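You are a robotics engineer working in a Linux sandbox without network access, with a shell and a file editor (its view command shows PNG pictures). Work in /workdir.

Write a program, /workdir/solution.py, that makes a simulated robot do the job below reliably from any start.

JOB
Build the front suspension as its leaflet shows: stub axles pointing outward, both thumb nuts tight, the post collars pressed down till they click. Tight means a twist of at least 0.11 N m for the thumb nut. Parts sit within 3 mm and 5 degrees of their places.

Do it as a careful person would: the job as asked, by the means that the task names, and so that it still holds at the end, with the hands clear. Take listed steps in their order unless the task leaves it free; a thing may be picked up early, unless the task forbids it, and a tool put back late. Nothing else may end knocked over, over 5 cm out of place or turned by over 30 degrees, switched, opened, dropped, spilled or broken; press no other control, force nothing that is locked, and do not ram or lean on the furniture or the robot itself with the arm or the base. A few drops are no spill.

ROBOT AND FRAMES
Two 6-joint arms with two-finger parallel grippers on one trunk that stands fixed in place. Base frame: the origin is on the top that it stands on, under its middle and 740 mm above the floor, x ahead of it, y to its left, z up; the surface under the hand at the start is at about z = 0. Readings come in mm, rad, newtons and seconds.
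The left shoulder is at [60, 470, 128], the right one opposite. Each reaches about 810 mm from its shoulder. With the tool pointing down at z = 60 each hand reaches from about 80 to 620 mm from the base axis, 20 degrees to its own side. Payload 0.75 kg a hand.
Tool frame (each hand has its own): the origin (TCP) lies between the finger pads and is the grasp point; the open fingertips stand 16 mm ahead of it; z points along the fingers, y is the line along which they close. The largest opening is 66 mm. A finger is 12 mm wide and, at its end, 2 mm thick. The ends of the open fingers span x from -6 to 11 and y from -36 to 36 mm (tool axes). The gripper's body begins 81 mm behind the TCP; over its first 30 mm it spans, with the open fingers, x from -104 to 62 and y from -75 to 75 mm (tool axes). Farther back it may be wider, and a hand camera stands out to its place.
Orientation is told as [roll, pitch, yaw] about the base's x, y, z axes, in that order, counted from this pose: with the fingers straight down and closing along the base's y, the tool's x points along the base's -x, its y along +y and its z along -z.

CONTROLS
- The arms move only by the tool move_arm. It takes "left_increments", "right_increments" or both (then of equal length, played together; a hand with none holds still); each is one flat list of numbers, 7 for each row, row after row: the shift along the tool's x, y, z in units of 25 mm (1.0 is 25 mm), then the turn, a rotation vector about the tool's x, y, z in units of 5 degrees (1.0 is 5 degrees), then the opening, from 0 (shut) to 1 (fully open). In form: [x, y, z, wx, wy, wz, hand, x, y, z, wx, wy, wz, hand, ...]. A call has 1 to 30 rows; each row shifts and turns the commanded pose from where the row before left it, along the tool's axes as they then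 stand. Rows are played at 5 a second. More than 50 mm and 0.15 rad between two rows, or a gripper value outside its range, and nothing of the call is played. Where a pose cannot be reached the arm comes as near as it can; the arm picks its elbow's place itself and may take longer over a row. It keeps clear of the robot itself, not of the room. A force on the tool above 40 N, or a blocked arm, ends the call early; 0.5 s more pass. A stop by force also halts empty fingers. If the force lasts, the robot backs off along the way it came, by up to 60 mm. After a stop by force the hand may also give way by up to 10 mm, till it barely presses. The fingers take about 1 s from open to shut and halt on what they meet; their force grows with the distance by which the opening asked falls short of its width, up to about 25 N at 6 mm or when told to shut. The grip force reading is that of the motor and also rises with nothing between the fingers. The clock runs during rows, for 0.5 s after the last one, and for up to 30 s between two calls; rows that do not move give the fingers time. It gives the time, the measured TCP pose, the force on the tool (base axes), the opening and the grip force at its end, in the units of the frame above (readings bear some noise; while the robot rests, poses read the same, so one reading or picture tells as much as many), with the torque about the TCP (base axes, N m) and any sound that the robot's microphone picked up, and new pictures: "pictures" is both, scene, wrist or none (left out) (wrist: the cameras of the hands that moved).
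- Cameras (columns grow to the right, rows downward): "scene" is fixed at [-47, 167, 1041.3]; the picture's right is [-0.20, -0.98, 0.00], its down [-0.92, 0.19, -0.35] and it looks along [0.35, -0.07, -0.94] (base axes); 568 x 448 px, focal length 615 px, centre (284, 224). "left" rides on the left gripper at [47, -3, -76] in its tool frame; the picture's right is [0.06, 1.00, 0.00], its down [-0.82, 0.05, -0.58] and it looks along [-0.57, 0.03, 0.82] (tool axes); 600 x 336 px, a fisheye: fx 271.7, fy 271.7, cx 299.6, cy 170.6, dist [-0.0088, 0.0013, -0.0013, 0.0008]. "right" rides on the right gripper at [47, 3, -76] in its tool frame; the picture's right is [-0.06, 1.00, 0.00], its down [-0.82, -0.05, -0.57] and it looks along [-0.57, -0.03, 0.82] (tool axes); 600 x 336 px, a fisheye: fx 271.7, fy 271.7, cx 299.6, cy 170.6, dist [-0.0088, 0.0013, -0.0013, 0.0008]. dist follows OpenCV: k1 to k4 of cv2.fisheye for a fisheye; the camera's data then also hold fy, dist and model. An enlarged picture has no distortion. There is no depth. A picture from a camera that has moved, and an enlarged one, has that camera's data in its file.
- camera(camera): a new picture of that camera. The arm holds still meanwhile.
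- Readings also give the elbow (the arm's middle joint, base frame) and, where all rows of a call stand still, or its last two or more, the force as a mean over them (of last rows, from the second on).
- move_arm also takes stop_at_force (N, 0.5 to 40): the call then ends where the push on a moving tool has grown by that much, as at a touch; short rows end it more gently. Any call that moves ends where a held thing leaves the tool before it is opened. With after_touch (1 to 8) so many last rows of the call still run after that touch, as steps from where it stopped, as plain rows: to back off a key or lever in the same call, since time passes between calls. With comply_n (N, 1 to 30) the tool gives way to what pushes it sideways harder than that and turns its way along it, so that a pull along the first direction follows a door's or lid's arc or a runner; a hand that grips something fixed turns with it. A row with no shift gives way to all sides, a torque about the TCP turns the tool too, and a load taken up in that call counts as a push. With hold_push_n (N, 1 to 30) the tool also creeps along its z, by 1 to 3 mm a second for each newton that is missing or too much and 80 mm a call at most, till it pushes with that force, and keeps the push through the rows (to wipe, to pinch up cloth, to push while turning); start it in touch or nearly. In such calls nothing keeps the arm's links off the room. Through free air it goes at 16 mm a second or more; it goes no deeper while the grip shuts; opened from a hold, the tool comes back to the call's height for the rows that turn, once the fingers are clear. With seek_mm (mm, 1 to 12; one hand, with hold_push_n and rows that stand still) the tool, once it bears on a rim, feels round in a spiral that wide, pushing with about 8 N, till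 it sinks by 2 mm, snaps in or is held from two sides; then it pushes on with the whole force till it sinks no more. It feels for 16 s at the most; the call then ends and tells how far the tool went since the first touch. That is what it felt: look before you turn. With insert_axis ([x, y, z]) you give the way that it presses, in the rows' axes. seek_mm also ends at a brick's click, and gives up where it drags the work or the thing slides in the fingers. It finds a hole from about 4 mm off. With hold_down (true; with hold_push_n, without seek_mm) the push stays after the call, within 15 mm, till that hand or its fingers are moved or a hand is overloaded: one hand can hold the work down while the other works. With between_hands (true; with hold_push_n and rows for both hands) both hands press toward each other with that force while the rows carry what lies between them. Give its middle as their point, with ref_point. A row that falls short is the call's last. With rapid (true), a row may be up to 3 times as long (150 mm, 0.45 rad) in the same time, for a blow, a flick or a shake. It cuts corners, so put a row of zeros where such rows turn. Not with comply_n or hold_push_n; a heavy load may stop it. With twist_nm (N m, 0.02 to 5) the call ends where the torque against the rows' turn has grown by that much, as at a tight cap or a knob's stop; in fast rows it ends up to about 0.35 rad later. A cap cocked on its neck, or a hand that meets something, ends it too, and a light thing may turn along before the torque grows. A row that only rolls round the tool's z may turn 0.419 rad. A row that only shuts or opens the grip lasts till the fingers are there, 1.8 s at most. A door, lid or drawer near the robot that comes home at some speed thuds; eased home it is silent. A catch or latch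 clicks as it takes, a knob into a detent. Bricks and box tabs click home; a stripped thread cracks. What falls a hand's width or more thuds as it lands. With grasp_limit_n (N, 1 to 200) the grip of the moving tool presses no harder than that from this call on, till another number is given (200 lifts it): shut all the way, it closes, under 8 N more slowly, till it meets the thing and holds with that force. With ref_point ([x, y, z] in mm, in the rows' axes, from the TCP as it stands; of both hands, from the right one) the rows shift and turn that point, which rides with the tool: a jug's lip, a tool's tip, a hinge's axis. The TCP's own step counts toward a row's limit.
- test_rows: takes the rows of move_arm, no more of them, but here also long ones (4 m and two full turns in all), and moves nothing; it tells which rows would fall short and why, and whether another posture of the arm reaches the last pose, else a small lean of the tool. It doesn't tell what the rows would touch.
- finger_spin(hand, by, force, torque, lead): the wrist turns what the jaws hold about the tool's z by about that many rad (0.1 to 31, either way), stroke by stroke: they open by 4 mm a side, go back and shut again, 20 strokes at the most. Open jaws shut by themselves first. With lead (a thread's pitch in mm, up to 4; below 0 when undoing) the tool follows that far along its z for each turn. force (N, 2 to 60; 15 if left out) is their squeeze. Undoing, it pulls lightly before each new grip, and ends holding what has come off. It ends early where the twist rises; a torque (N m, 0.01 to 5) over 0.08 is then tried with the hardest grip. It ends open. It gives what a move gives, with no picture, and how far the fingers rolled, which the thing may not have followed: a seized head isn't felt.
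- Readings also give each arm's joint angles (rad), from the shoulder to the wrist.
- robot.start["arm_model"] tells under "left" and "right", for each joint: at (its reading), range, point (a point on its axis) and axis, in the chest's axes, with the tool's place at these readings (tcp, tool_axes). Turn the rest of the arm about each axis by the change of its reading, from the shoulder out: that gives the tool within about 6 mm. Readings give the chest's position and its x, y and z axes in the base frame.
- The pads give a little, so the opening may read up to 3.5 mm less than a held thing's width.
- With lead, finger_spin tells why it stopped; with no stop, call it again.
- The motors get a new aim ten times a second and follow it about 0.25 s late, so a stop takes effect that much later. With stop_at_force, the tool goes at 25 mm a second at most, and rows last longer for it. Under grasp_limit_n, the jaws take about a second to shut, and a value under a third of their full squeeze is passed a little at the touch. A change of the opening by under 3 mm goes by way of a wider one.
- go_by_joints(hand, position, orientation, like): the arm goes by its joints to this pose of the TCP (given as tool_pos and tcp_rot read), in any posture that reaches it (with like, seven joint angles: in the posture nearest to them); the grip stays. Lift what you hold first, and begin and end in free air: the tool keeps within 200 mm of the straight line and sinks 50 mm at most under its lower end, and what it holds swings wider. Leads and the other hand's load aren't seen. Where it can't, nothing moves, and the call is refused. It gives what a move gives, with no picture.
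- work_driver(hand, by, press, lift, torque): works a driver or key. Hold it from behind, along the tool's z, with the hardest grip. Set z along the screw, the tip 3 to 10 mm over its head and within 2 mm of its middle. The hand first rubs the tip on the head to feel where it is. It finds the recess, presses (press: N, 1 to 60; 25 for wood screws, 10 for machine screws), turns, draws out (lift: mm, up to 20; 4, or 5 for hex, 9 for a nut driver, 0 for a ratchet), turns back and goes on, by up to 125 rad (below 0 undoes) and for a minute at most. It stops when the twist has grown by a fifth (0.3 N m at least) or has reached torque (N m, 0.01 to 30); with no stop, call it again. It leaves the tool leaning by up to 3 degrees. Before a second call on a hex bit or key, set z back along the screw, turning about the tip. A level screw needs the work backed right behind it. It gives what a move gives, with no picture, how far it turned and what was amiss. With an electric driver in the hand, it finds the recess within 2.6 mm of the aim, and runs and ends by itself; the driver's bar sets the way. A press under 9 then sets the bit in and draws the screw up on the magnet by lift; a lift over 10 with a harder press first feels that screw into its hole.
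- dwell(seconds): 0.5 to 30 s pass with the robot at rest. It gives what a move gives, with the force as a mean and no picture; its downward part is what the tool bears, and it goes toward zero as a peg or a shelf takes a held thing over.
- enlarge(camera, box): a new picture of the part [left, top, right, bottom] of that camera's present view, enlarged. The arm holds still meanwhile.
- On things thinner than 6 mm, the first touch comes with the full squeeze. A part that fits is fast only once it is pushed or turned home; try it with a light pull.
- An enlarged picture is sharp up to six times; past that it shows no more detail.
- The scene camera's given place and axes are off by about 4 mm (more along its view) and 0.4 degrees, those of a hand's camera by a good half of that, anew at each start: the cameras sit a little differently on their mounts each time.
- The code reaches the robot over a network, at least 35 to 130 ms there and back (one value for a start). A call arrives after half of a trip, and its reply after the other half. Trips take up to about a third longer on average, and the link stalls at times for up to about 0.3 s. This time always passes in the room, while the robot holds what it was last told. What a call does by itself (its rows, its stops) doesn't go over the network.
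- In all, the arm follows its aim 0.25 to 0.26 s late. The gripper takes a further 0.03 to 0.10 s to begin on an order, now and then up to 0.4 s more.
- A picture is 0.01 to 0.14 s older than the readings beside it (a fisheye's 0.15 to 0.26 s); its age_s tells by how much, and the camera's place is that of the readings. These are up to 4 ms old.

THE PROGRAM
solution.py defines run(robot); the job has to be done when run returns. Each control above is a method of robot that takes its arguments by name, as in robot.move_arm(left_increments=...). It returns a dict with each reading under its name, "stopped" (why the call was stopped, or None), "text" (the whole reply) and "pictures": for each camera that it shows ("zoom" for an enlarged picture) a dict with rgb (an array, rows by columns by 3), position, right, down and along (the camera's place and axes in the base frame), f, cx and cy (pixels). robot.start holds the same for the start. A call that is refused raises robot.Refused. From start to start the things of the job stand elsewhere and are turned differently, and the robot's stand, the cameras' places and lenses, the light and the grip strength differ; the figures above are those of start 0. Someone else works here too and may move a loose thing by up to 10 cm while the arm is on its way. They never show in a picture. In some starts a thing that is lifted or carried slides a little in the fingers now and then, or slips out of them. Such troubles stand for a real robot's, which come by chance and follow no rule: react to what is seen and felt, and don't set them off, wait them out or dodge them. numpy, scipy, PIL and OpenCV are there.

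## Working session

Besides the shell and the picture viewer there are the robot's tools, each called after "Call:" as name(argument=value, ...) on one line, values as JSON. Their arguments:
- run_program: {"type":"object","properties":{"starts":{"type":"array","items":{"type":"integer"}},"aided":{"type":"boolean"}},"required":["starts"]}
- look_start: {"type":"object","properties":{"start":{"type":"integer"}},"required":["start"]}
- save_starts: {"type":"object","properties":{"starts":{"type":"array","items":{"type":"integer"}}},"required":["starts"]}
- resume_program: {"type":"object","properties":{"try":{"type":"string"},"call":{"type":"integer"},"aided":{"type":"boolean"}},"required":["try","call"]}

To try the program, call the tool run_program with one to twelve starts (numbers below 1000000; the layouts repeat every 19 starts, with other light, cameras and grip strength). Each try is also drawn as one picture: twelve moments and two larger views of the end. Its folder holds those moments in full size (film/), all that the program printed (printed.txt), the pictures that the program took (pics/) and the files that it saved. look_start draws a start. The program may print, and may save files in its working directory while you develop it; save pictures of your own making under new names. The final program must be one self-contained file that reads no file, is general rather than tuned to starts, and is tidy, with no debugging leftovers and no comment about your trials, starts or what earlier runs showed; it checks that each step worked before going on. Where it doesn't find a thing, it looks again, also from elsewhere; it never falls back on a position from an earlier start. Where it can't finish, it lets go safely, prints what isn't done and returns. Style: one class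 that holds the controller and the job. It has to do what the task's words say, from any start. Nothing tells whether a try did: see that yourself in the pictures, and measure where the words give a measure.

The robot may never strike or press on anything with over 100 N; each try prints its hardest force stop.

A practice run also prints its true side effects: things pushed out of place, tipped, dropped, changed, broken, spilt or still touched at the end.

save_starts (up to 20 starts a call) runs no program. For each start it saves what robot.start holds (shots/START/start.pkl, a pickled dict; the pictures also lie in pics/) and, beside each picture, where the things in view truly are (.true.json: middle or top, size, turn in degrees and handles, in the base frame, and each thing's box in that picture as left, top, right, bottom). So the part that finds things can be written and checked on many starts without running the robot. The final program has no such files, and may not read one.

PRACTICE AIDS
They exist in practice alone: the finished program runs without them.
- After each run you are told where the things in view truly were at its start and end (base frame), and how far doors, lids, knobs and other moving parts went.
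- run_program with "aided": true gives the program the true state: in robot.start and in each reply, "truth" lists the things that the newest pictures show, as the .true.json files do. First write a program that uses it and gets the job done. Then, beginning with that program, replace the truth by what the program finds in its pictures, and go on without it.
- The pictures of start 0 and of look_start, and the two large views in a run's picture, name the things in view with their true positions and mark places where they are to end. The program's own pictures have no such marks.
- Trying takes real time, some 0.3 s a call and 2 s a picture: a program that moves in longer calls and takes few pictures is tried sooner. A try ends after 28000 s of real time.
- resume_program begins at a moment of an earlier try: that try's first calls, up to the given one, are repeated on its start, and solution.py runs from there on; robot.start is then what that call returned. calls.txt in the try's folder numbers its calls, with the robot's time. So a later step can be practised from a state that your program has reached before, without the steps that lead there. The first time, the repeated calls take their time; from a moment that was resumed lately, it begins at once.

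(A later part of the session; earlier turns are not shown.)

```bash
cd /workdir && cat src/h_job.py
```

```text
    # ------------------------------------------------------------ picking up and putting down

    def inspect(self, arm, part):
        """Measures a loose part's place in a close picture."""
        kind = part.kind
        view = self.look(arm, surround(kind, part.place, 8))
        camera = self.camera_of(view)
        guesses = [turned(part.place, Z * rad(yaw), apply(part.place, kind.middle))
                   for yaw in ((0, -7, 7) if kind.likeness else (0,))]
        fit = hunt(view, camera, kind.shape, guesses, STANDING, 9)
        self.note('inspect', kind.name, fit.quality, tint_of(view, kind.shape, fit.place), twist_of(inv(part.place) @ camera @ fit.place) * [1, 1, 1, 57, 57, 57])
        familiar = looks_like(kind, tint_of(view, kind.shape, fit.place))
        if fit.quality < (0.7 if familiar else 1.0) * kind.clarity:
            raise LookupError(f"the {kind.name} is not where it was")
        part.place = upright(camera @ grounded(camera, fit.place))

    def seize(self, arm, part, hold):
        """Comes straight down on a part and takes it with this hold."""
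        tool = part.place @ hold.tool
        arm.opening = (hold.width + hold.slack) / OPEN
        there = not self.guide(arm, shifted(tool, hold.clear), speed=15, rest=2)
        if there:
            self.steer(arm, shifted(tool, hold.clear), TIPS[None], 0.8, 1.5, tries=3)
            there = not self.guide(arm, tool, speed=6, rest=2, free=False) and \
                (self.steer(arm, tool, TIPS[None], 0.8, 0.7, tries=3, free=False)
                 or self.steer(arm, tool, TIPS[None], 2.0, 2.0, tries=4, free=False))
        if there:
            self.set_opening(arm, 0)
        self.note('grasp', arm.width, twist_of(inv(tool) @ true_tool(arm, arm.q)) * [1, 1, 1, 57, 57, 57], self.reply[arm.side + '_gripper_force'])
        if not there or not -3.5 < arm.width - hold.width < 1.5:
            part.failures.append(tool)
            raise LookupError(f"the fingers have not closed on the {part.kind.name}")
        arm.grip = shifted(inv(hold.tool), (apply(inv(true_tool(arm, arm.q)) @ tool, TIPS) - TIPS) * [1, 0, 1])
        arm.held = part

    def take(self, part, move):
        """Grips a part on the table as planned; tells whether it still lay near enough to its place for that."""
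        arm, hold = move.arm, move.hold
        part.place = move.tool @ inv(hold.tool)
        self.travel(arm, self.raised(arm, reach(arm, move.tool), part.kind.height + 35)[-1], rest=3,
                    width=min(OPEN, hold.width + 30))
        self.inspect(arm, part)
        before, move.tool = move.tool, part.place @ hold.tool
        if norm((move.tool - before)[:3, 3]) <= 4:
            self.seize(arm, part, hold)
        return arm.held is part

    def lift(self, move):
        """Lifts the gripped part past whatever overhangs it and tells whether it is held well; else sets it down."""
        arm = move.arm
        points = apply(arm.held.place, arm.held.kind.shape.cloud[::2])
        if self.ways_out(points, ())[0][0] > 0.5:
            way = self.open_way(self.ways_out(points), move.tool, arm.width, self.clutter())
            self.note('aside', way, self.ways_out(points, ())[0][0])
            if way:
                self.step_aside(arm, move.tool, way[1])
                move.tool = shifted(move.tool, way[1] * [1, 1, 0])
        self.glide(arm, self.raised(arm, arm.q, 25), speed=12, rest=3)
        self.sight_grip(arm)
        if apply(arm.grip @ move.hold.tool, TIPS)[2] > TIPS[2] + 2.8:
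            self.put_down(arm, upright(move.tool @ arm.grip))
        return arm.held is not None

    def sight_grip(self, arm):
        """Measures how the part sits in the fingers, where it may have slid."""
        kind, back = arm.held.kind, inv(true_mount(arm))
        view = self.look(arm, surround(kind, true_tool(arm, arm.q) @ arm.grip, 8))
        to_tool = adjoint(pose(-TIPS) @ arm.grip)
        prior = to_tool.T @ spread(1.5, 0.4, 0.8, 1.0, 2.5, 1.0) @ to_tool
        fits = [refine(view, kind.shape, back @ shifted(arm.grip, (x, 0, z)), prior, view.fingers, (20, 12, 7, 5, 4))
                for x, z in product((0, -4, 4), (0, 3, 6))]
        fit = max(fits, key=lambda fit: fit.quality * (1.25 if fit is fits[0] else 1))
        self.note('grip', kind.name, fit.quality, fit.count, to_tool @ twist_of(inv(back @ arm.grip) @ fit.place) * [1, 1, 1, 57, 57, 57], arm.width, fits[0].quality, max(f.quality for f in fits[1:]))
        arm.grip = inv(back) @ fit.place

    def let_go(self, arm, height, slack=SLACK):
        """Takes the push off the part, opens the fingers a little and lifts them straight off it to this height."""
        arm.held = None
        self.ease(arm)
        self.set_opening(arm, arm.width + slack)
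        self.glide(arm, self.raised(arm, arm.q, height), speed=12, rest=3)

    def put_down(self, arm, place):
        """Sets the held part down on the table at this place."""
        part = arm.held
        self.travel(arm, self.raised(arm, reach(arm, place @ inv(arm.grip), strict=False), 15)[-1], rest=2)
        self.sight_grip(arm)
        for push in (1, 3):
            self.guide(arm, shifted(place, -Z * push) @ inv(arm.grip), speed=5, rest=2, free=False)
            if (true_tool(arm, arm.q) @ arm.grip)[2, 3] < place[2, 3] + 1.5:
                break
        part.place = upright(true_tool(arm, arm.q) @ arm.grip)
        self.note('put', (true_tool(arm, arm.q) @ arm.grip)[:3, 3])
        self.let_go(arm, apply(place, part.kind.shape.corners)[:, 2].max() + 15)

    # ------------------------------------------------------------ fitting

    def in_the_way(self, view, drift, skip=None):
        """The fingers, what they hold and the fitted parts, in the camera's frame."""
        arm, back = view.arm, inv(self.camera_of(view)) @ drift
        return view.fingers + self.load_of(arm, inv(true_mount(arm))) + \
            [(part.kind.shape, back @ part.place) for part in self.parts if part.fitted and part is not skip]

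    def sight_drift(self, arm, step):
        """The shift of the work against this arm's readings, as a picture from here shows it."""
        seat = self.seat_of(step)
        view = self.look(arm, np.r_[apply(self.chassis, CHASSIS.corners), apply(seat, step.kind.shape.corners)])
        camera = self.camera_of(view)
        fit = refine(view, CHASSIS, inv(camera) @ self.chassis, spread(.6, .6, .5, .2, .2, .25),
                     self.in_the_way(view, np.eye(4)), (10, 6, 4, 4))
        drift = camera @ fit.place @ inv(self.chassis)
        self.note('chassis', fit.quality, fit.count, twist_of(inv(self.chassis) @ camera @ fit.place) * [1, 1, 1, 57, 57, 57])
        if step.base:
            base = step.base.part
            fit = refine(view, base.kind.shape, inv(camera) @ drift @ base.place, spread(.3, .3, .3, .4, .4, 1),
                         self.in_the_way(view, drift, base), (10, 6, 4, 4))
            self.note('base', fit.quality, fit.count, twist_of(inv(drift @ base.place) @ camera @ fit.place) * [1, 1, 1, 57, 57, 57])
            base.place = inv(drift) @ camera @ fit.place
        return drift

    def sink(self, arm, place, push):
        """Leads the held part to so far under this place; gives how high its holes then stand over theirs."""
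        self.guide(arm, shifted(place, -Z * push) @ inv(arm.grip), speed=3, rest=2, free=False)
        holes = arm.held.kind.shape.holes
        self.note('sink', push, (apply(true_tool(arm, arm.q) @ arm.grip, holes) - apply(place, holes)).ravel(), self.reply.get(arm.side + '_mean force'))
        return (apply(true_tool(arm, arm.q) @ arm.grip, holes) - apply(place, holes))[:, 2].mean()

    def engage(self, arm, place):
        """Brings the holes over the pins' tips, where the part has this place; tells whether they went on."""
        holes = arm.held.kind.shape.holes
        for offset in [(0, 0), (0, 0), *circle(1.1, count=6), *circle(2.2, count=8)]:
            goal = shifted(place, [*offset, 0])
            self.guide(arm, shifted(goal, Z * 8) @ inv(arm.grip), speed=8, rest=2)
            self.sight_grip(arm)
            self.guide(arm, shifted(goal, Z * 3) @ inv(arm.grip), speed=8, rest=2)
            self.steer(arm, shifted(goal, Z * 2.5) @ inv(arm.grip), apply(arm.grip, holes), 0.4, 1.2, tries=4)
            self.note('engage', offset[0], offset[1], (apply(true_tool(arm, arm.q) @ arm.grip, holes) - apply(goal, holes)).ravel())
            height = self.sink(arm, goal, 5)
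            if -3.5 < height < -1.6:
                height = self.sink(arm, goal, 8)
            if height < -3.5:
                return True
        return False

    def lower(self, arm, place):
        """Lowers the held part along its pins, pushing harder till it is down; a collar has to click."""
        kind = arm.held.kind
        for push in (0 if kind is SPRING else 2, 5, 9, 14):
            height = self.sink(arm, place, push)
            if self.latched if kind is COLLAR else height < 1.5:
                return

    def sight_fitted(self, arm, part, place, drift, heights, yaws=(0,)):
        """Where a part stands on its pins, near this place raised and turned by so much; None if it is not there."""
        kind = part.kind
        outlines = [surround(kind, place @ pose(yaw=rad(yaw)), 10 if yaw == 0 else 0) for yaw in yaws]
        view = self.look(arm, np.vstack([*outlines, place[:3, 3] + Z * max(heights) / 2]))
        camera, others = self.camera_of(view), self.in_the_way(view, drift, part)
        reach_px = int(2 * view.f / norm(camera[:3, 3] - place[:3, 3]))
        fits = []
        for height, yaw in product(heights, yaws):
            guess = inv(camera) @ place @ pose(Z * height, yaw=rad(yaw))
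            fits += [refine(view, kind.shape, start, spread(.5, .5, 2, 1, 1, 3), others, (10, 6, 4, 4), anchor=guess)
                     for start in (guess, slide(view, kind.shape, guess, others, reach_px)[1])]
        fit = max(fits, key=lambda fit: fit.quality * (1 + 0.2 * (norm((camera @ fit.place - place)[:3, 3]) < 2.5)))
        self.note('check', kind.name, fit.quality, fit.count, twist_of(inv(place) @ camera @ fit.place) * [1, 1, 1, 57, 57, 57], np.array([f.quality for f in fits[:2]]), max(f.quality for f in fits[4:] or fits))
        return camera @ fit.place if fit.quality > 0.55 * kind.clarity else None

    def mount(self, arm, step, hold):
        """Threads the part in the hand on to its pins, lowers it and sees that it has stayed in its seat."""
        part, clutter = arm.held, with_columns(self.clutter())
        kind, seat = part.kind, self.seat_of(step)
        spin = min(turns_of(kind, 10),
                   key=lambda spin: self.strain(arm, hold, seat @ spin @ hold.tool, Z * (step.entry + 6), clutter))
        tool = seat @ spin @ inv(arm.grip)
        hover = reach(arm, shifted(tool, Z * (step.entry + 12) - 10 * unit(tool[:3, 0] * [1, 1, 0])))
        if hover is None:
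            hover = reach(arm, shifted(tool, Z * (step.entry + 9)), strict=False)
        self.travel(arm, hover, rest=3)
        drift = self.sight_drift(arm, step)
        seat = drift @ self.seat_of(step) @ spin
        rest = shifted(seat, Z * THREAD * (kind is NUT))
        self.latched = False
        with suppress(LookupError):  # a part that slips out here may have fallen on to its pins
            if not self.engage(arm, shifted(seat, Z * step.entry)):
                return
            self.lower(arm, rest)
        for _ in range(4):
            self.let_go(arm, seat[2, 3] + step.entry + 8, hold.slack + 1)
            part.place = self.sight_fitted(arm, part, rest, drift, np.arange(0, step.entry, 4))
            if part.place is None:
                raise LookupError(f"the {kind.name} is not on its pins")
            miss = twist_of(inv(rest) @ part.place)
            if (self.latched or kind is not COLLAR) and miss[2] < 3:
                part.place, part.fitted, step.part = self.seat_of(step) @ spin, True, part
                return
            self.seize(arm, part, hold)
            self.lower(arm, rest)
        self.let_go(arm, seat[2, 3] + step.entry + 8, hold.slack + 1)
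        raise RuntimeError(f"the {kind.name} does not go down to its seat")

    def plan_swing(self, part, goal):
        """The easiest way to take a steering block by a lever and to turn it to the goal."""
        clutter = with_columns(self.clutter(skip=part))
        moves = list(self.picks_of(part, part.kind.levers, LEANS[:4], clutter))
        for move in moves:
            move.cost += self.strain(move.arm, move.hold, goal @ move.hold.tool, move.hold.clear, clutter)
        return min(moves, key=lambda move: move.cost / 2 + (move.arm is not self.active))

    def swing(self, move, part, seat, yaw):
        """Turns a steering block on its pin from this yaw toward its seat; gives the yaw that is left."""
        arm, left = move.arm, yaw - np.clip(yaw, -SWING, SWING)
        part.place = seat @ pose(yaw=yaw)
        with suppress(LookupError):
            self.seize(arm, part, move.hold)
            for yaw in np.linspace(yaw, left, int(abs(yaw - left) / rad(15)) + 2)[1:]:
                self.steer(arm, seat @ pose(yaw=yaw) @ inv(arm.grip), TIPS[None], 0.5, 1.0, tries=3, free=False)
        self.let_go(arm, 85)
        return yaw

    def square_up(self, step):
        """Sees that a steering block points its stub axle outward; else turns it there."""
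        part, yaw = step.part, 0.0
        for _ in range(9):
            part.place = self.seat_of(step) @ pose(yaw=yaw)
            move = self.plan_swing(part, part.place @ pose(yaw=-np.clip(yaw, -SWING, SWING)))
            if move.cost == np.inf:
                break
            arm = move.arm
            self.activate(arm)
            self.travel(arm, self.raised(arm, reach(arm, move.tool), 85)[-1], rest=3, width=40)
            drift = self.sight_drift(arm, step)
            seat = drift @ self.seat_of(step)
            place = self.sight_fitted(arm, part, seat, drift, [0], range(-180, 180, 6))
            if place is None:
                part.failures.append(move.tool)
                continue
            expected, yaw = yaw, yaw_of(inv(seat) @ place)
            if abs(yaw) < rad(2.5):
                part.place = self.seat_of(step)
                return
            if abs(yaw - expected) < rad(18):
                yaw = self.swing(move, part, seat, yaw)
        self.left_undone.append(f"the {part.kind.name} may not point outward")

    # ------------------------------------------------------------ tightening a nut

    def nut_hold(self, arm, seat):
        """The least lean, and the joint angles, with which a hand can begin a stroke on a nut."""
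        for lean in np.arange(0, 9, 1.5):
            tool = hand_pose((0, 0, 0), self.heading(arm, seat[:3, 3]), -rad(lean))
            q = reach(arm, shifted(tool, apply(seat, Z * 8) - apply(tool, PINCH)))
            if q is not None:
                return lean + max(0, 0.8 - q[2]), np.r_[q[:5], -arm.sense * STROKE]
        return np.inf, None

    def stroke(self, arm, tool, sweep, pace, torque, press=0.0):
        """Pinches a nut, turns it, lets go and rolls back; tells whether the twist has reached the torque."""
        if not (self.steer(arm, tool, PINCH[None], 1.0, 1.5, tries=2) or self.steer(arm, tool, PINCH[None], 2.0, 2.0)):
            self.note('off', apply(inv(self.dbg) @ true_tool(arm, arm.q), PINCH))
            return False
        self.set_opening(arm, 0)
        if arm.width < 10:
            raise LookupError("the thumb nut is not on its screw")
        tool, axes, points = chain(arm, arm.q)
        easy = np.r_[(arm.q - arm.band.mean(0))[:2], arm.command[2:5]]
        self.note('pinch', apply(inv(self.dbg) @ true_tool(arm, arm.q), PINCH), arm.width, self.reply[arm.side + '_gripper_force'])
        self.play(arm, [np.r_[easy - press * rates(axes, points, tool[:3, 3])[2, :5], arm.command[5]]] * 2)
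        reached = self.roll(arm, sweep - STROKE, pace, twist_nm=torque)
        self.play(arm, [np.r_[easy, arm.q[5]]] * 2)
        self.note('stroke', apply(inv(self.dbg) @ true_tool(arm, arm.q), PINCH), arm.sense * arm.q[5] + STROKE, arm.width, torque, reached)
        self.set_opening(arm, 28)
        self.roll(arm, -STROKE, 0.4)
        return reached

    def screw_down(self, arm, seat):
        """Runs a nut down with long strokes and tightens it with short ones; tells whether they found it tight."""
        tool = true_tool(arm, self.nut_hold(arm, seat)[1])
        self.dbg = seat
        self.guide(arm, shifted(tool, Z * 14), speed=8, rest=2)
        self.guide(arm, tool, speed=5, rest=2, free=False)
        if not any(self.stroke(arm, tool, 2 * STROKE, 0.14, SNUG, PRESS) for _ in range(14)):
            return False
        proofs = 0
        for torque in [FIRM] * 8 + [TIGHT] * 5:
            proofs += self.stroke(arm, tool @ pose(-1.5 * X), 0.5, 0.04, torque)
            if proofs == 4:
                break
        return proofs > 0

    def tighten(self, step):
        """Screws a nut down till it is tight and a picture shows it in its seat."""
        arm = min(self.arms, key=lambda arm: self.nut_hold(arm, self.seat_of(step))[0] + 0.2 * (arm is not self.active))
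        q = self.nut_hold(arm, self.seat_of(step))[1]
        self.activate(arm)
        for _ in range(3 * (q is not None)):
            self.travel(arm, (self.raised(arm, q, step.seat[2, 3] + 24) or [q])[-1], rest=3, width=28)
            drift = self.sight_drift(arm, step)
            seat = drift @ self.seat_of(step)
            self.note('tighten', arm.side, self.nut_hold(arm, seat)[0])
            tight = self.screw_down(arm, seat)
            self.glide(arm, self.raised(arm, arm.q, seat[2, 3] + step.entry + 8), speed=12, rest=3)
            place = self.sight_fitted(arm, step.part, seat, drift, (0, 2, 4, 6))
            if tight and place is not None and place[2, 3] < seat[2, 3] + 1.6:
                return
        self.left_undone.append("a thumb nut may not be tight")

    # ------------------------------------------------------------ the job

    def bring(self, part, move, step):
        """Takes a part to its stop or to its seat; looks for it again if it gets lost on the way."""
        self.note('plan', part.kind.name, part.place[:3, 3], move.arm.side, move.cost, np.degrees(tilt_of(move.tool @ pose(rotation=DOWN))), None if move.stop is None else move.stop[:2, 3])
        self.activate(move.arm)
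        taken = False
        try:
            taken = self.take(part, move)
            if taken and self.lift(move) and move.stop is None:
                self.mount(move.arm, step, move.hold)
            if move.arm.held:
                self.put_down(move.arm, upright((move.tool if move.stop is None else move.stop) @ move.arm.grip))
            if part.fitted and part.kind is NUT:
                self.tighten(step)
        except LookupError as trouble:
            spot = true_tool(self.active, self.active.q)[:3, 3]
            self.note('LOST', repr(trouble), spot)
            part.place, part.fitted, step.part = None, False, None
            self.let_go(self.active, 110)
            if not taken and len(part.failures) < 3:
                self.survey([part.kind], spot)
            if part.place is None:
                self.recover(part, step, spot)

    def next_move(self, step):
        """The loose part for this step that is easiest to bring, and its first move."""
        seat = self.seat_of(step)[:3, 3]
        for part in sorted((part for part in self.loose() if part.kind is step.kind),
                           key=lambda part: norm(part.place[:3, 3] - seat)):
            if move := self.plan(part, step):
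                return part, move
        return None, None

    def clear_way(self, step):
        """Moves aside the parts that the assembly would hem in before their turn."""
        for part in self.parts:
            if part.place is not None and not part.fitted and not part.clear:
                move = self.plan_clearing(part)
                part.clear = move is None
                if move:
                    self.note('clearing')
                    self.bring(part, move, step)

    def do(self, step):
        """Brings a part to this step's seat; where none can be picked, searches the table anew."""
        self.clear_way(step)
        for _ in range(16):
            part, move = self.next_move(step)
            if move is None:
                for part in self.loose():
                    part.place = None
                self.survey([step.kind])
                part, move = self.next_move(step)
            if move is None:
                part = next(part for part in self.parts if part.kind is step.kind and not part.fitted)
                self.recover(part, step, (self.chassis if part.place is None else part.place)[:3, 3])
            else:
                self.bring(part, move, step)
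            if step.part:
                return
        raise RuntimeError(f"the {step.kind.name} could not be brought to its seat")

    def prepare(self):
        """Finds the chassis, the leaflet and the parts, and learns the errors of both arms."""
        for arm in self.arms:
            self.anchor(arm)
        self.find_chassis()
        for index, arm in enumerate(self.arms):
            self.calibrate(arm)
            self.sight_leaflet(arm, index)
        self.survey(KINDS)

    def assemble(self):
        """Takes the leaflet's steps; squares a steering block once its spring is on, and again at the end."""
        blocks = [step for step in self.steps if step.kind.levers]
        for step in self.steps:
            if step.part is None:
                self.note('step')
                self.do(step)
                if step.kind is SPRING:
                    self.square_up(next(block for block in blocks if block.base is step.base))
        for block in blocks:
            self.square_up(block)

    def withdraw(self):
        """Lays down what a hand still holds and takes both arms out of the way."""
        for arm in self.arms:
            self.anchor(arm)
            with suppress(LookupError, self.robot.Refused):
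                if arm.held:
                    self.put_down(arm, upright(arm.held.place))
            arm.held = None
            with suppress(self.robot.Refused):
                self.park(arm)

    def build(self):
        """Does the job; whatever stops it, the hands let go and what is left is told."""
        try:
            if self.chassis is None: self.prepare(); self.note('prepared')
            self.assemble()
        except Exception as trouble:
            self.left_undone.append(str(trouble))
        self.withdraw()
        if missing := [step.kind.name for step in self.steps if step.part is None]:
            self.left_undone.append("still to be fitted: " + ", ".join(missing))
        print("Not done: " + "; ".join(self.left_undone) if self.left_undone else "The front suspension is built.")
```

```bash
cd /workdir && cat src/e_ctl.py
```

```text
# ---------------------------------------------------------------- the controller and the job

LEANS = (0, 8, 16, 25, 35, 42)
SURVEY_FRAME = (180, 0, 420, 240)
LEAFLET_SIDES = (0, -635)
SPOTS = [np.array([x, y, 0.0]) for x, y in product(range(130, 420, 20), range(-300, 301, 20))]
THREAD = 4.5
STROKE = 2.1
SNUG, TIGHT, FIRM = 0.08, 0.12, 0.14
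PRESS = 4e-5
PINCH = np.array([0.0, 0.0, 12.5])
SWING = rad(45)
STANDING = spread(20, 20, 0.8, 0.3, 0.3, 20)


class SuspensionBuilder:
    """Calibrates both arms on the chassis, finds the parts and fits them in the leaflet's order."""

    def __init__(self, robot):
        self.robot = robot
        self.arms = [arm_of(robot.start, side) for side in ("left", "right")]
        self.reply = robot.start
        self.chassis = None
        self.leaflets = []
        self.strays = np.zeros((0, 3))
        self.latched = False
        self.left_undone = []
        self.sightings = []
        self.covariance = np.diag(UNKNOWN_SIGMA ** 2)
        self.steps = leaflet_steps()
        self.parts = [Record(kind=step.kind, place=None, fitted=False, quality=0.0, failures=[], clear=False)
                      for step in self.steps]
        self.active = None

    # ------------------------------------------------------------ moving

    def listen(self, reply):
        """Keeps whether the last catch that was heard took or let go."""
        for line in re.findall("^heard.*", reply["text"], re.MULTILINE):
            for sound in re.findall("snap|click|pop", line):
                self.latched = sound != "pop"
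        return reply

    def call(self, control, **arguments):
        self.reply = self.listen(getattr(self.robot, control)(**arguments))
        for arm in self.arms:
            angles = np.array(self.reply[arm.side + "_joint angles"])[JOINTS]
            q = solve(arm, tool_pose(self.reply, arm.side), angles)
            arm.q = q if q is not None and np.abs(q - angles).max() < 0.05 else angles
            arm.width = self.reply[arm.side + "_grip_width"]
        return self.reply

    def anchor(self, arm):
        """Makes the arm's present pose its command, from which the next rows count."""
        arm.command, arm.aim = arm.q.copy(), chain(arm, arm.q)[0]
        position, orientation, like = (self.reply[f"{arm.side}_{name}"]
                                       for name in ("tool_pos", "tcp_rot", "joint angles"))
        with suppress(self.robot.Refused):
            self.call("go_by_joints", hand=arm.side, position=position, orientation=orientation, like=like)

    def play(self, arm, commands, **options):
        """Plays one row for each set of joint angles; gives the reason if they were not all played as given."""
        for first in range(0, len(commands), 30):
            rows = []
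            for arm.command in commands[first:first + 30]:
                aim = chain(arm, arm.command)[0]
                step = twist_of(inv(arm.aim) @ aim)
                rows += [*step[:3] / 25, *step[3:] / rad(5), arm.opening]
                arm.aim = aim
            reply = self.call("move_arm", **{arm.side + "_increments": [round(float(v), 7) for v in rows]}, **options)
            stop = reply["stopped"] or "out of reach" * ("out of reach" in reply["text"])
            if stop:
                self.anchor(arm)
            if arm.held and (arm.width < 2.5 or "left the tool" in stop):
                raise LookupError(f"the {arm.held.kind.name} slipped out of the hand")
            if stop:
                return stop
        return ""

    def glide(self, arm, waypoints, speed=40.0, rest=0, free=True, **options):
        """Leads the joints through the waypoints, each command ahead by its joint's friction.

        Where the arm comes to rest in free air, it learns that friction.
        """
        way = np.array([arm.q, *(waypoints or [arm.q])])
        steps = [twist_of(inv(chain(arm, a)[0]) @ chain(arm, b)[0]) for a, b in zip(way, way[1:])]
        lengths = [max(norm(step[:3]) / speed, norm(step[3:]) / 0.125, np.abs(b - a).max() / 0.125, 1e-3)
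                   for step, a, b in zip(steps, way, way[1:])]
        marks = np.r_[0, np.cumsum(lengths)]
        count = int(np.ceil(marks[-1] + 1))
        pace = np.r_[0.5, np.ones(count - 2), 0.5]
        path = np.array([np.interp(np.cumsum(pace) / pace.sum() * marks[-1], marks, column) for column in way.T]).T
        commands, lag, before = [], arm.q - arm.command, arm.q
        for q in path:
            lag = np.clip(lag - 4 * (q - before), *arm.band)
            commands.append(q - lag)
            before = q
        stop = self.play(arm, self.split(arm, commands) + commands[-1:] * rest, **options)
        if rest and free and not stop:
            at_edge = np.abs(arm.band - lag) < 1e-9
            arm.band += np.clip(arm.q - path[-1], -0.01, 0.01) * (0.25 + 0.35 * at_edge) * at_edge.any(0)
            arm.band[1] = np.maximum(arm.band[1], arm.band[0] + 0.002)
        return stop

    def guide(self, arm, goal, **options):
        """Leads the tool along a straight line to its true pose."""
        start, way, q = true_tool(arm, arm.q), [], arm.q
        miss = miss_of(goal, start)
        for share in np.linspace(0, 1, int(norm(miss[:3]) / 12) + 2)[1:]:
            tool = pose(start[:3, 3] + share * miss[:3], turn(share * miss[3:]) @ start[:3, :3])
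            way.append(q := reach(arm, tool, q, strict=False))
        return self.glide(arm, way, **options)

    def steer(self, arm, goal, points, across, along, tries=5, free=True):
        """Corrects the tool's pose by the readings till these points of its frame are that near to their places.

        What it learns of the joints' friction on the way is kept only in free air.
        """
        band = arm.band.copy()
        for attempt in range(tries + 1):
            miss = apply(goal, points) - apply(true_tool(arm, arm.q), points)
            there = norm(miss[:, :2], axis=1).max() < across and abs(miss[:, 2].mean()) < along
            if there or attempt == tries or self.guide(arm, goal, speed=8, rest=2):
                break
        arm.band = arm.band if free else band
        return there

    def split(self, arm, commands):
        """The commands, with more between those that lie too far apart for one row."""
        out, before = [], arm.command
        for command in commands:
            step = twist_of(inv(chain(arm, before)[0]) @ chain(arm, command)[0])
            count = int(max(norm(step[:3]) / 48, norm(step[3:]) / 0.145)) + 1
            out += list(np.linspace(before, command, count + 1)[1:])
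            before = command
        return out

    def set_opening(self, arm, width):
        arm.opening = float(np.clip(width / OPEN, 0, 1))
        self.play(arm, [arm.command])

    def ease(self, arm):
        """Sets the commands amid the joints' friction, so that the arm stays put while its hand rolls."""
        self.play(arm, [np.r_[(arm.q - arm.band.mean(0))[:5], arm.command[5]]] * 2)

    def roll(self, arm, angle, pace, **options):
        """Turns the last joint alone to this angle, clockwise from behind; tells whether a rising twist stopped it."""
        goal = np.r_[arm.command[:5], arm.sense * angle]
        count = int(np.ceil(abs(goal[5] - arm.command[5]) / pace))
        return "torque" in self.play(arm, list(np.linspace(arm.command, goal, count + 1)[1:]), **options)

    # ------------------------------------------------------------ keeping clear

    def furniture(self):
        return [(TRUNK, np.eye(4))] + [(FOOT, pose(arm.points[1] * [1, 1, 0])) for arm in self.arms] + self.leaflets

    def clutter(self, skip=None):
        """Points on the chassis and on the parts that lie about."""
        clouds = [apply(part.place, part.kind.shape.cloud) for part in self.parts
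                  if part is not skip and part.place is not None and all(part is not arm.held for arm in self.arms)]
        if self.chassis is not None:
            clouds.append(apply(self.chassis, CHASSIS.cloud))
        return np.concatenate(clouds + [np.zeros((1, 3))])

    def room(self, tool, width, clutter, load=()):
        """The least distance of the hand and its load from the clutter, the furniture and the walls."""
        shapes = [(PALM, tool), *fingers_at(tool, width), *load]
        least = 50.0
        for shape, place in shapes:
            near = clutter[norm(clutter - apply(place, shape.middle), axis=1) < shape.radius + 20]
            if len(near):
                least = min(least, distance(shape, place, near).min())
        palm = apply(tool, PALM.point)
        least = min(least, self.arms[0].points[1, 1] + FOOT_RADIUS - np.abs(palm[:, 1]).max(), palm[:, 2].min() - 5)
        hand = np.concatenate([palm] + [apply(place, shape.corners) for shape, place in shapes[1:3]])
        for shape, place in self.furniture():
            least = min(least, distance(shape, place, hand).min())
        return least

    def load_of(self, arm, tool):
        return [(arm.held.kind.shape, tool @ arm.grip)] if arm.held else []

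    def raised(self, arm, q, height):
        """Waypoints from q straight up, or up and toward mid reach, till hand and load are above this height."""
        tool = true_tool(arm, q)
        inward = (arm.points[1] - tool[:3, 3]) * [1, 1, 0]
        inward = unit(inward) * np.sign(norm(inward) - 400)
        way, pull = [], 0
        rise = max(0.0, height - lowest(fingers_at(tool, arm.width) + self.load_of(arm, tool)))
        for up in np.linspace(0, rise, int(np.ceil(rise / 25)) + 1)[1:]:
            while (found := reach(arm, shifted(tool, Z * up + inward * pull), q)) is None and pull < 150:
                pull += 4
            if found is not None:
                way.append(q := found)
        return way

    def travel(self, arm, goal, rest=0, width=None, heights=(-100, 30, 65, 115, 170, 230)):
        """Goes to the joint angles by the lowest way that is clear, or by the highest after a knock."""
        clutter = self.clutter()
        arm.opening = arm.opening if width is None else width / OPEN
        width = max(arm.width, arm.opening * OPEN)

        def room_at(q):
            tool = true_tool(arm, q)
            return min(self.room(tool, width, clutter, self.load_of(arm, tool)), tool[2, 3] - 8)

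        best = None
        near = norm((true_tool(arm, goal) - true_tool(arm, arm.q))[:2, 3]) < 30
        for height in [height for height in heights if near or height > 60]:
            up, down = self.raised(arm, arm.q, height), self.raised(arm, goal, height)
            a, b = ([arm.q] + up)[-1], ([goal] + down)[-1]
            ends = min(room_at(arm.q) + 3 * len(up), room_at(goal) + 3 * len(down))
            count = int(np.abs(b - a) @ [20, 20, 20, 8, 8, 5]) + 2
            least = min(room_at(q) for q in np.linspace(a, b, count + 1))
            if best is None or least > best[0]:
                best = least, up + down[::-1] + [goal]
            if least >= min(14, ends - 0.5):
                break
        if "force" in self.glide(arm, best[1], rest=rest) and len(heights) > 1:
            self.travel(arm, goal, rest, heights=heights[-1:])

    def activate(self, arm):
        """Clears the table's middle for this arm."""
        if arm is not self.active:
            self.park(self.arms[arm is self.arms[0]])
            self.active = arm

    def park(self, arm):
        side = np.sign(arm.points[1, 1])
        self.travel(arm, reach(arm, hand_pose((340, 390 * side, 200), side * -0.3)))

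    # ------------------------------------------------------------ seeing

    def look(self, arm, points=None, frame=None):
        """An enlarged picture of the points, or of a square of the camera's view, with the arm at rest."""
        focal, centre, size = arm.lens
        self.call("dwell", seconds=0.5)
        if frame is None:
            local = apply(inv(true_tool(arm, arm.q) @ true_mount(arm)), points)
            off = np.arctan2(norm(local[:, :2], axis=1), local[:, 2])
            pixels = centre + focal * unit(local[:, :2]) * off[:, None]
            side = np.clip(np.ptp(pixels, axis=0).max() + 12, 70, 300)
            corner = np.clip((pixels.min(0) + pixels.max(0) - side) / 2, 0, np.array(size) - side)
            frame = (*corner, *corner + side)
        reply = self.listen(self.robot.enlarge(camera=arm.side, box=[int(v) for v in frame]))
        view = view_of(reply["pictures"]["zoom"])
        view.arm, view.q = arm, arm.q.copy()
        view.fingers = fingers_at(inv(true_mount(arm)), arm.width)
        return view

    @staticmethod
    def camera_of(view):
        return true_tool(view.arm, view.q) @ true_mount(view.arm)

    def viewpoint(self, arm, target, span, yaw, pitch=0.0, roll=0.0, above=13.0):
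        """Joint angles that show the target from this far, so many degrees above the picture's middle."""
        tool = hand_pose((0, 0, 0), yaw, pitch, roll)
        sight = apply(true_mount(arm), span * np.array([0, -np.sin(rad(above)), np.cos(rad(above))]))
        return reach(arm, shifted(tool, target - apply(tool, sight)))

    def overlook(self, arm, target, span, yaw=0.0, pitches=(20, 10, 0, 30, -10)):
        """Joint angles, well clear of everything, that show a spot, by default as steeply as may be; else None."""
        clutter = self.clutter()
        for pitch in rad(pitches):
            q = self.viewpoint(arm, target, span, self.heading(arm, target) + yaw, pitch, above=12)
            if q is not None and self.room(true_tool(arm, q), OPEN, clutter) > 25:
                return q
        return None

    def heading(self, arm, target):
        return np.arctan2(*(target - arm.points[1])[1::-1])

    # ------------------------------------------------------------ calibrating

    def sighting_rates(self, arm, q):
        """Where the camera should see the chassis, and how that changes with the unknowns."""
        camera, slope = camera_rates(arm, q)
        out = np.zeros((6, len(UNKNOWN_SIGMA)))
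        first = ERRORS * (arm is self.arms[1])
        out[:, first:first + ERRORS] = -adjoint(inv(self.chassis)) @ slope
        out[[0, 1, 5], [-3, -2, -1]] = 1
        return inv(camera) @ self.chassis, out

    def add_sighting(self, view, fit):
        """Adjusts the arms' errors and the chassis's place to all the sightings of the chassis so far."""
        tool = adjoint(inv(fit.place) @ inv(true_mount(view.arm)))
        noise = np.linalg.inv(fit.information) + tool @ np.linalg.inv(spread(.2, .2, .2, .07, .07, .07)) @ tool.T
        self.sightings.append((view.arm, view.q, fit.place, np.linalg.inv(noise)))
        prior = 1 / UNKNOWN_SIGMA ** 2
        for attempt in range(4):
            information = np.diag(prior)
            pull = -prior * np.r_[self.arms[0].error, self.arms[1].error, 0, 0, 0]
            for arm, q, place, weight in self.sightings:
                expected, slope = self.sighting_rates(arm, q)
                miss = twist_of(inv(expected) @ place)
                trust = weight / (1 + miss @ weight @ miss / 30) if attempt > 1 else weight
                information += slope.T @ trust @ slope
                pull += slope.T @ trust @ miss
            self.covariance = np.linalg.inv(information)
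            step = self.covariance @ pull
            self.arms[0].error += step[:ERRORS]
            self.arms[1].error += step[ERRORS:-3]
            self.chassis = self.chassis @ pose((*step[-3:-1], 0), yaw=step[-1])

    def sight_chassis(self, view):
        """Finds the chassis near where it is expected and learns from it; tells whether it was found."""
        place, slope = self.sighting_rates(view.arm, view.q)
        doubt = slope @ self.covariance @ slope.T + np.linalg.inv(spread(.7, .7, .7, .25, .25, .25))
        blur = np.sqrt(np.trace(doubt[:2, :2])) * view.f / place[2, 3]
        start = slide(view, CHASSIS, place, view.fingers, int(min(3 * blur, 140)))[1] if blur > 8 else place
        fit = refine(view, CHASSIS, start, np.linalg.inv(doubt), view.fingers,
                     (30, 20, 14, 10, 7, 5, 4) if blur > 8 else (12, 7, 5, 4), anchor=place)
        fit = refine(view, CHASSIS, fit.place, spread(9, 9, 9, 5, 5, 5), view.fingers, (5, 4))
        if fit.quality > 0.55 and fit.count > 150:
            self.add_sighting(view, fit)
        return fit.quality > 0.55 and fit.count > 150

    def find_chassis(self):
        """Searches the table for the chassis at any turn, from one place after another."""
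        for arm, spot in ((0, (340, 50)), (1, (340, -50)), (0, (420, 200)), (1, (420, -200)), (1, (200, 0))):
            arm, target = self.arms[arm], np.array([*spot, 0.0])
            self.activate(arm)
            self.travel(arm, self.viewpoint(arm, target, 400, self.heading(arm, target), above=17), rest=3)
            view = self.look(arm, frame=(185, 0, 415, 230))
            guesses = [pose(target + [x, y, 0], yaw=yaw)
                       for x, y, yaw in product((0, -70, 70), (0, -70, 70), rad(np.arange(0, 360, 7.5)))]
            fit = hunt(view, self.camera_of(view), CHASSIS, guesses, spread(20, 20, 10, 3, 3, 6), 60, tries=8)
            if fit.quality > 0.5 and fit.count > 200:
                self.chassis = upright(self.camera_of(view) @ fit.place)
                self.add_sighting(view, fit)
                self.leaflets = [(LEAFLET_ZONE, pose(self.chassis[:3, 3] + (130, y, 0))) for y in LEAFLET_SIDES]
                return
        raise RuntimeError("the chassis was not found")

    def calibrate(self, arm):
        """Looks at the chassis from those poses that tell most about the arm's errors."""
        self.activate(arm)
        target, clutter = apply(self.chassis, (-12, 0, 30)), self.clutter()
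        choices = []
        for yaw, pitch, roll, span in product(rad([-135, -90, -45, 0, 45, 90, 135]), rad([-22, 0, 22]),
                                              rad([-22, 0, 22]), (210, 300)):
            q = self.viewpoint(arm, target, span, self.heading(arm, target) + yaw, pitch, roll)
            if q is not None and (tool := true_tool(arm, q))[2, 3] > 135 and self.room(tool, OPEN, clutter) > 25:
                slope = self.sighting_rates(arm, q)[1]
                blur = span / 200
                choices.append((q, slope.T @ spread(.3 * blur, .3 * blur, .4 * blur, .1, .1, .1) @ slope))
        found = 0
        while found < 6:
            if not choices:
                raise RuntimeError(f"the {arm.side} camera does not see the chassis clearly")
            gains = [np.linalg.slogdet(np.eye(len(information)) + self.covariance @ information)[1]
                     - 0.7 * np.abs(q - arm.q).max() for q, information in choices]
            self.travel(arm, choices.pop(int(np.argmax(gains)))[0], rest=3)
            found += self.sight_chassis(self.look(arm, apply(self.chassis, 1.15 * CHASSIS.corners)))

    def sight_leaflet(self, arm, index):
        """Measures where a leaflet stands behind the chassis, by its lower left corner."""
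        usual = pose(self.chassis[:3, 3] + (130, LEAFLET_SIDES[index], 0))
        for span, yaw in ((330, 0.0), (400, 0.0), (330, 0.6), (330, -0.6)):
            q = self.overlook(arm, apply(usual, (0, 170, 0)), span, yaw)
            if q is None:
                continue
            self.travel(arm, q, rest=3)
            view = self.look(arm, frame=SURVEY_FRAME)
            camera, fits = self.camera_of(view), []
            for y in range(-60, 61, 30):
                guesses = [usual @ pose((x, y, 0), yaw=rad(yaw)) for x, yaw in product((0, -15, 15), range(-6, 7, 2))]
                fits.append(hunt(view, camera, LEAFLET, guesses, STANDING, 15, tries=3))
            fit = max(fits, key=lambda fit: fit.quality * fit.count ** 0.5)
            self.note('leaflet', fit.quality, fit.count, twist_of(inv(usual) @ self.camera_of(view) @ fit.place) * [1, 1, 1, 57, 57, 57])
            if fit.quality > 0.6 and fit.count > 100:
                self.leaflets[index] = LEAFLET, upright(camera @ fit.place)
                return
```

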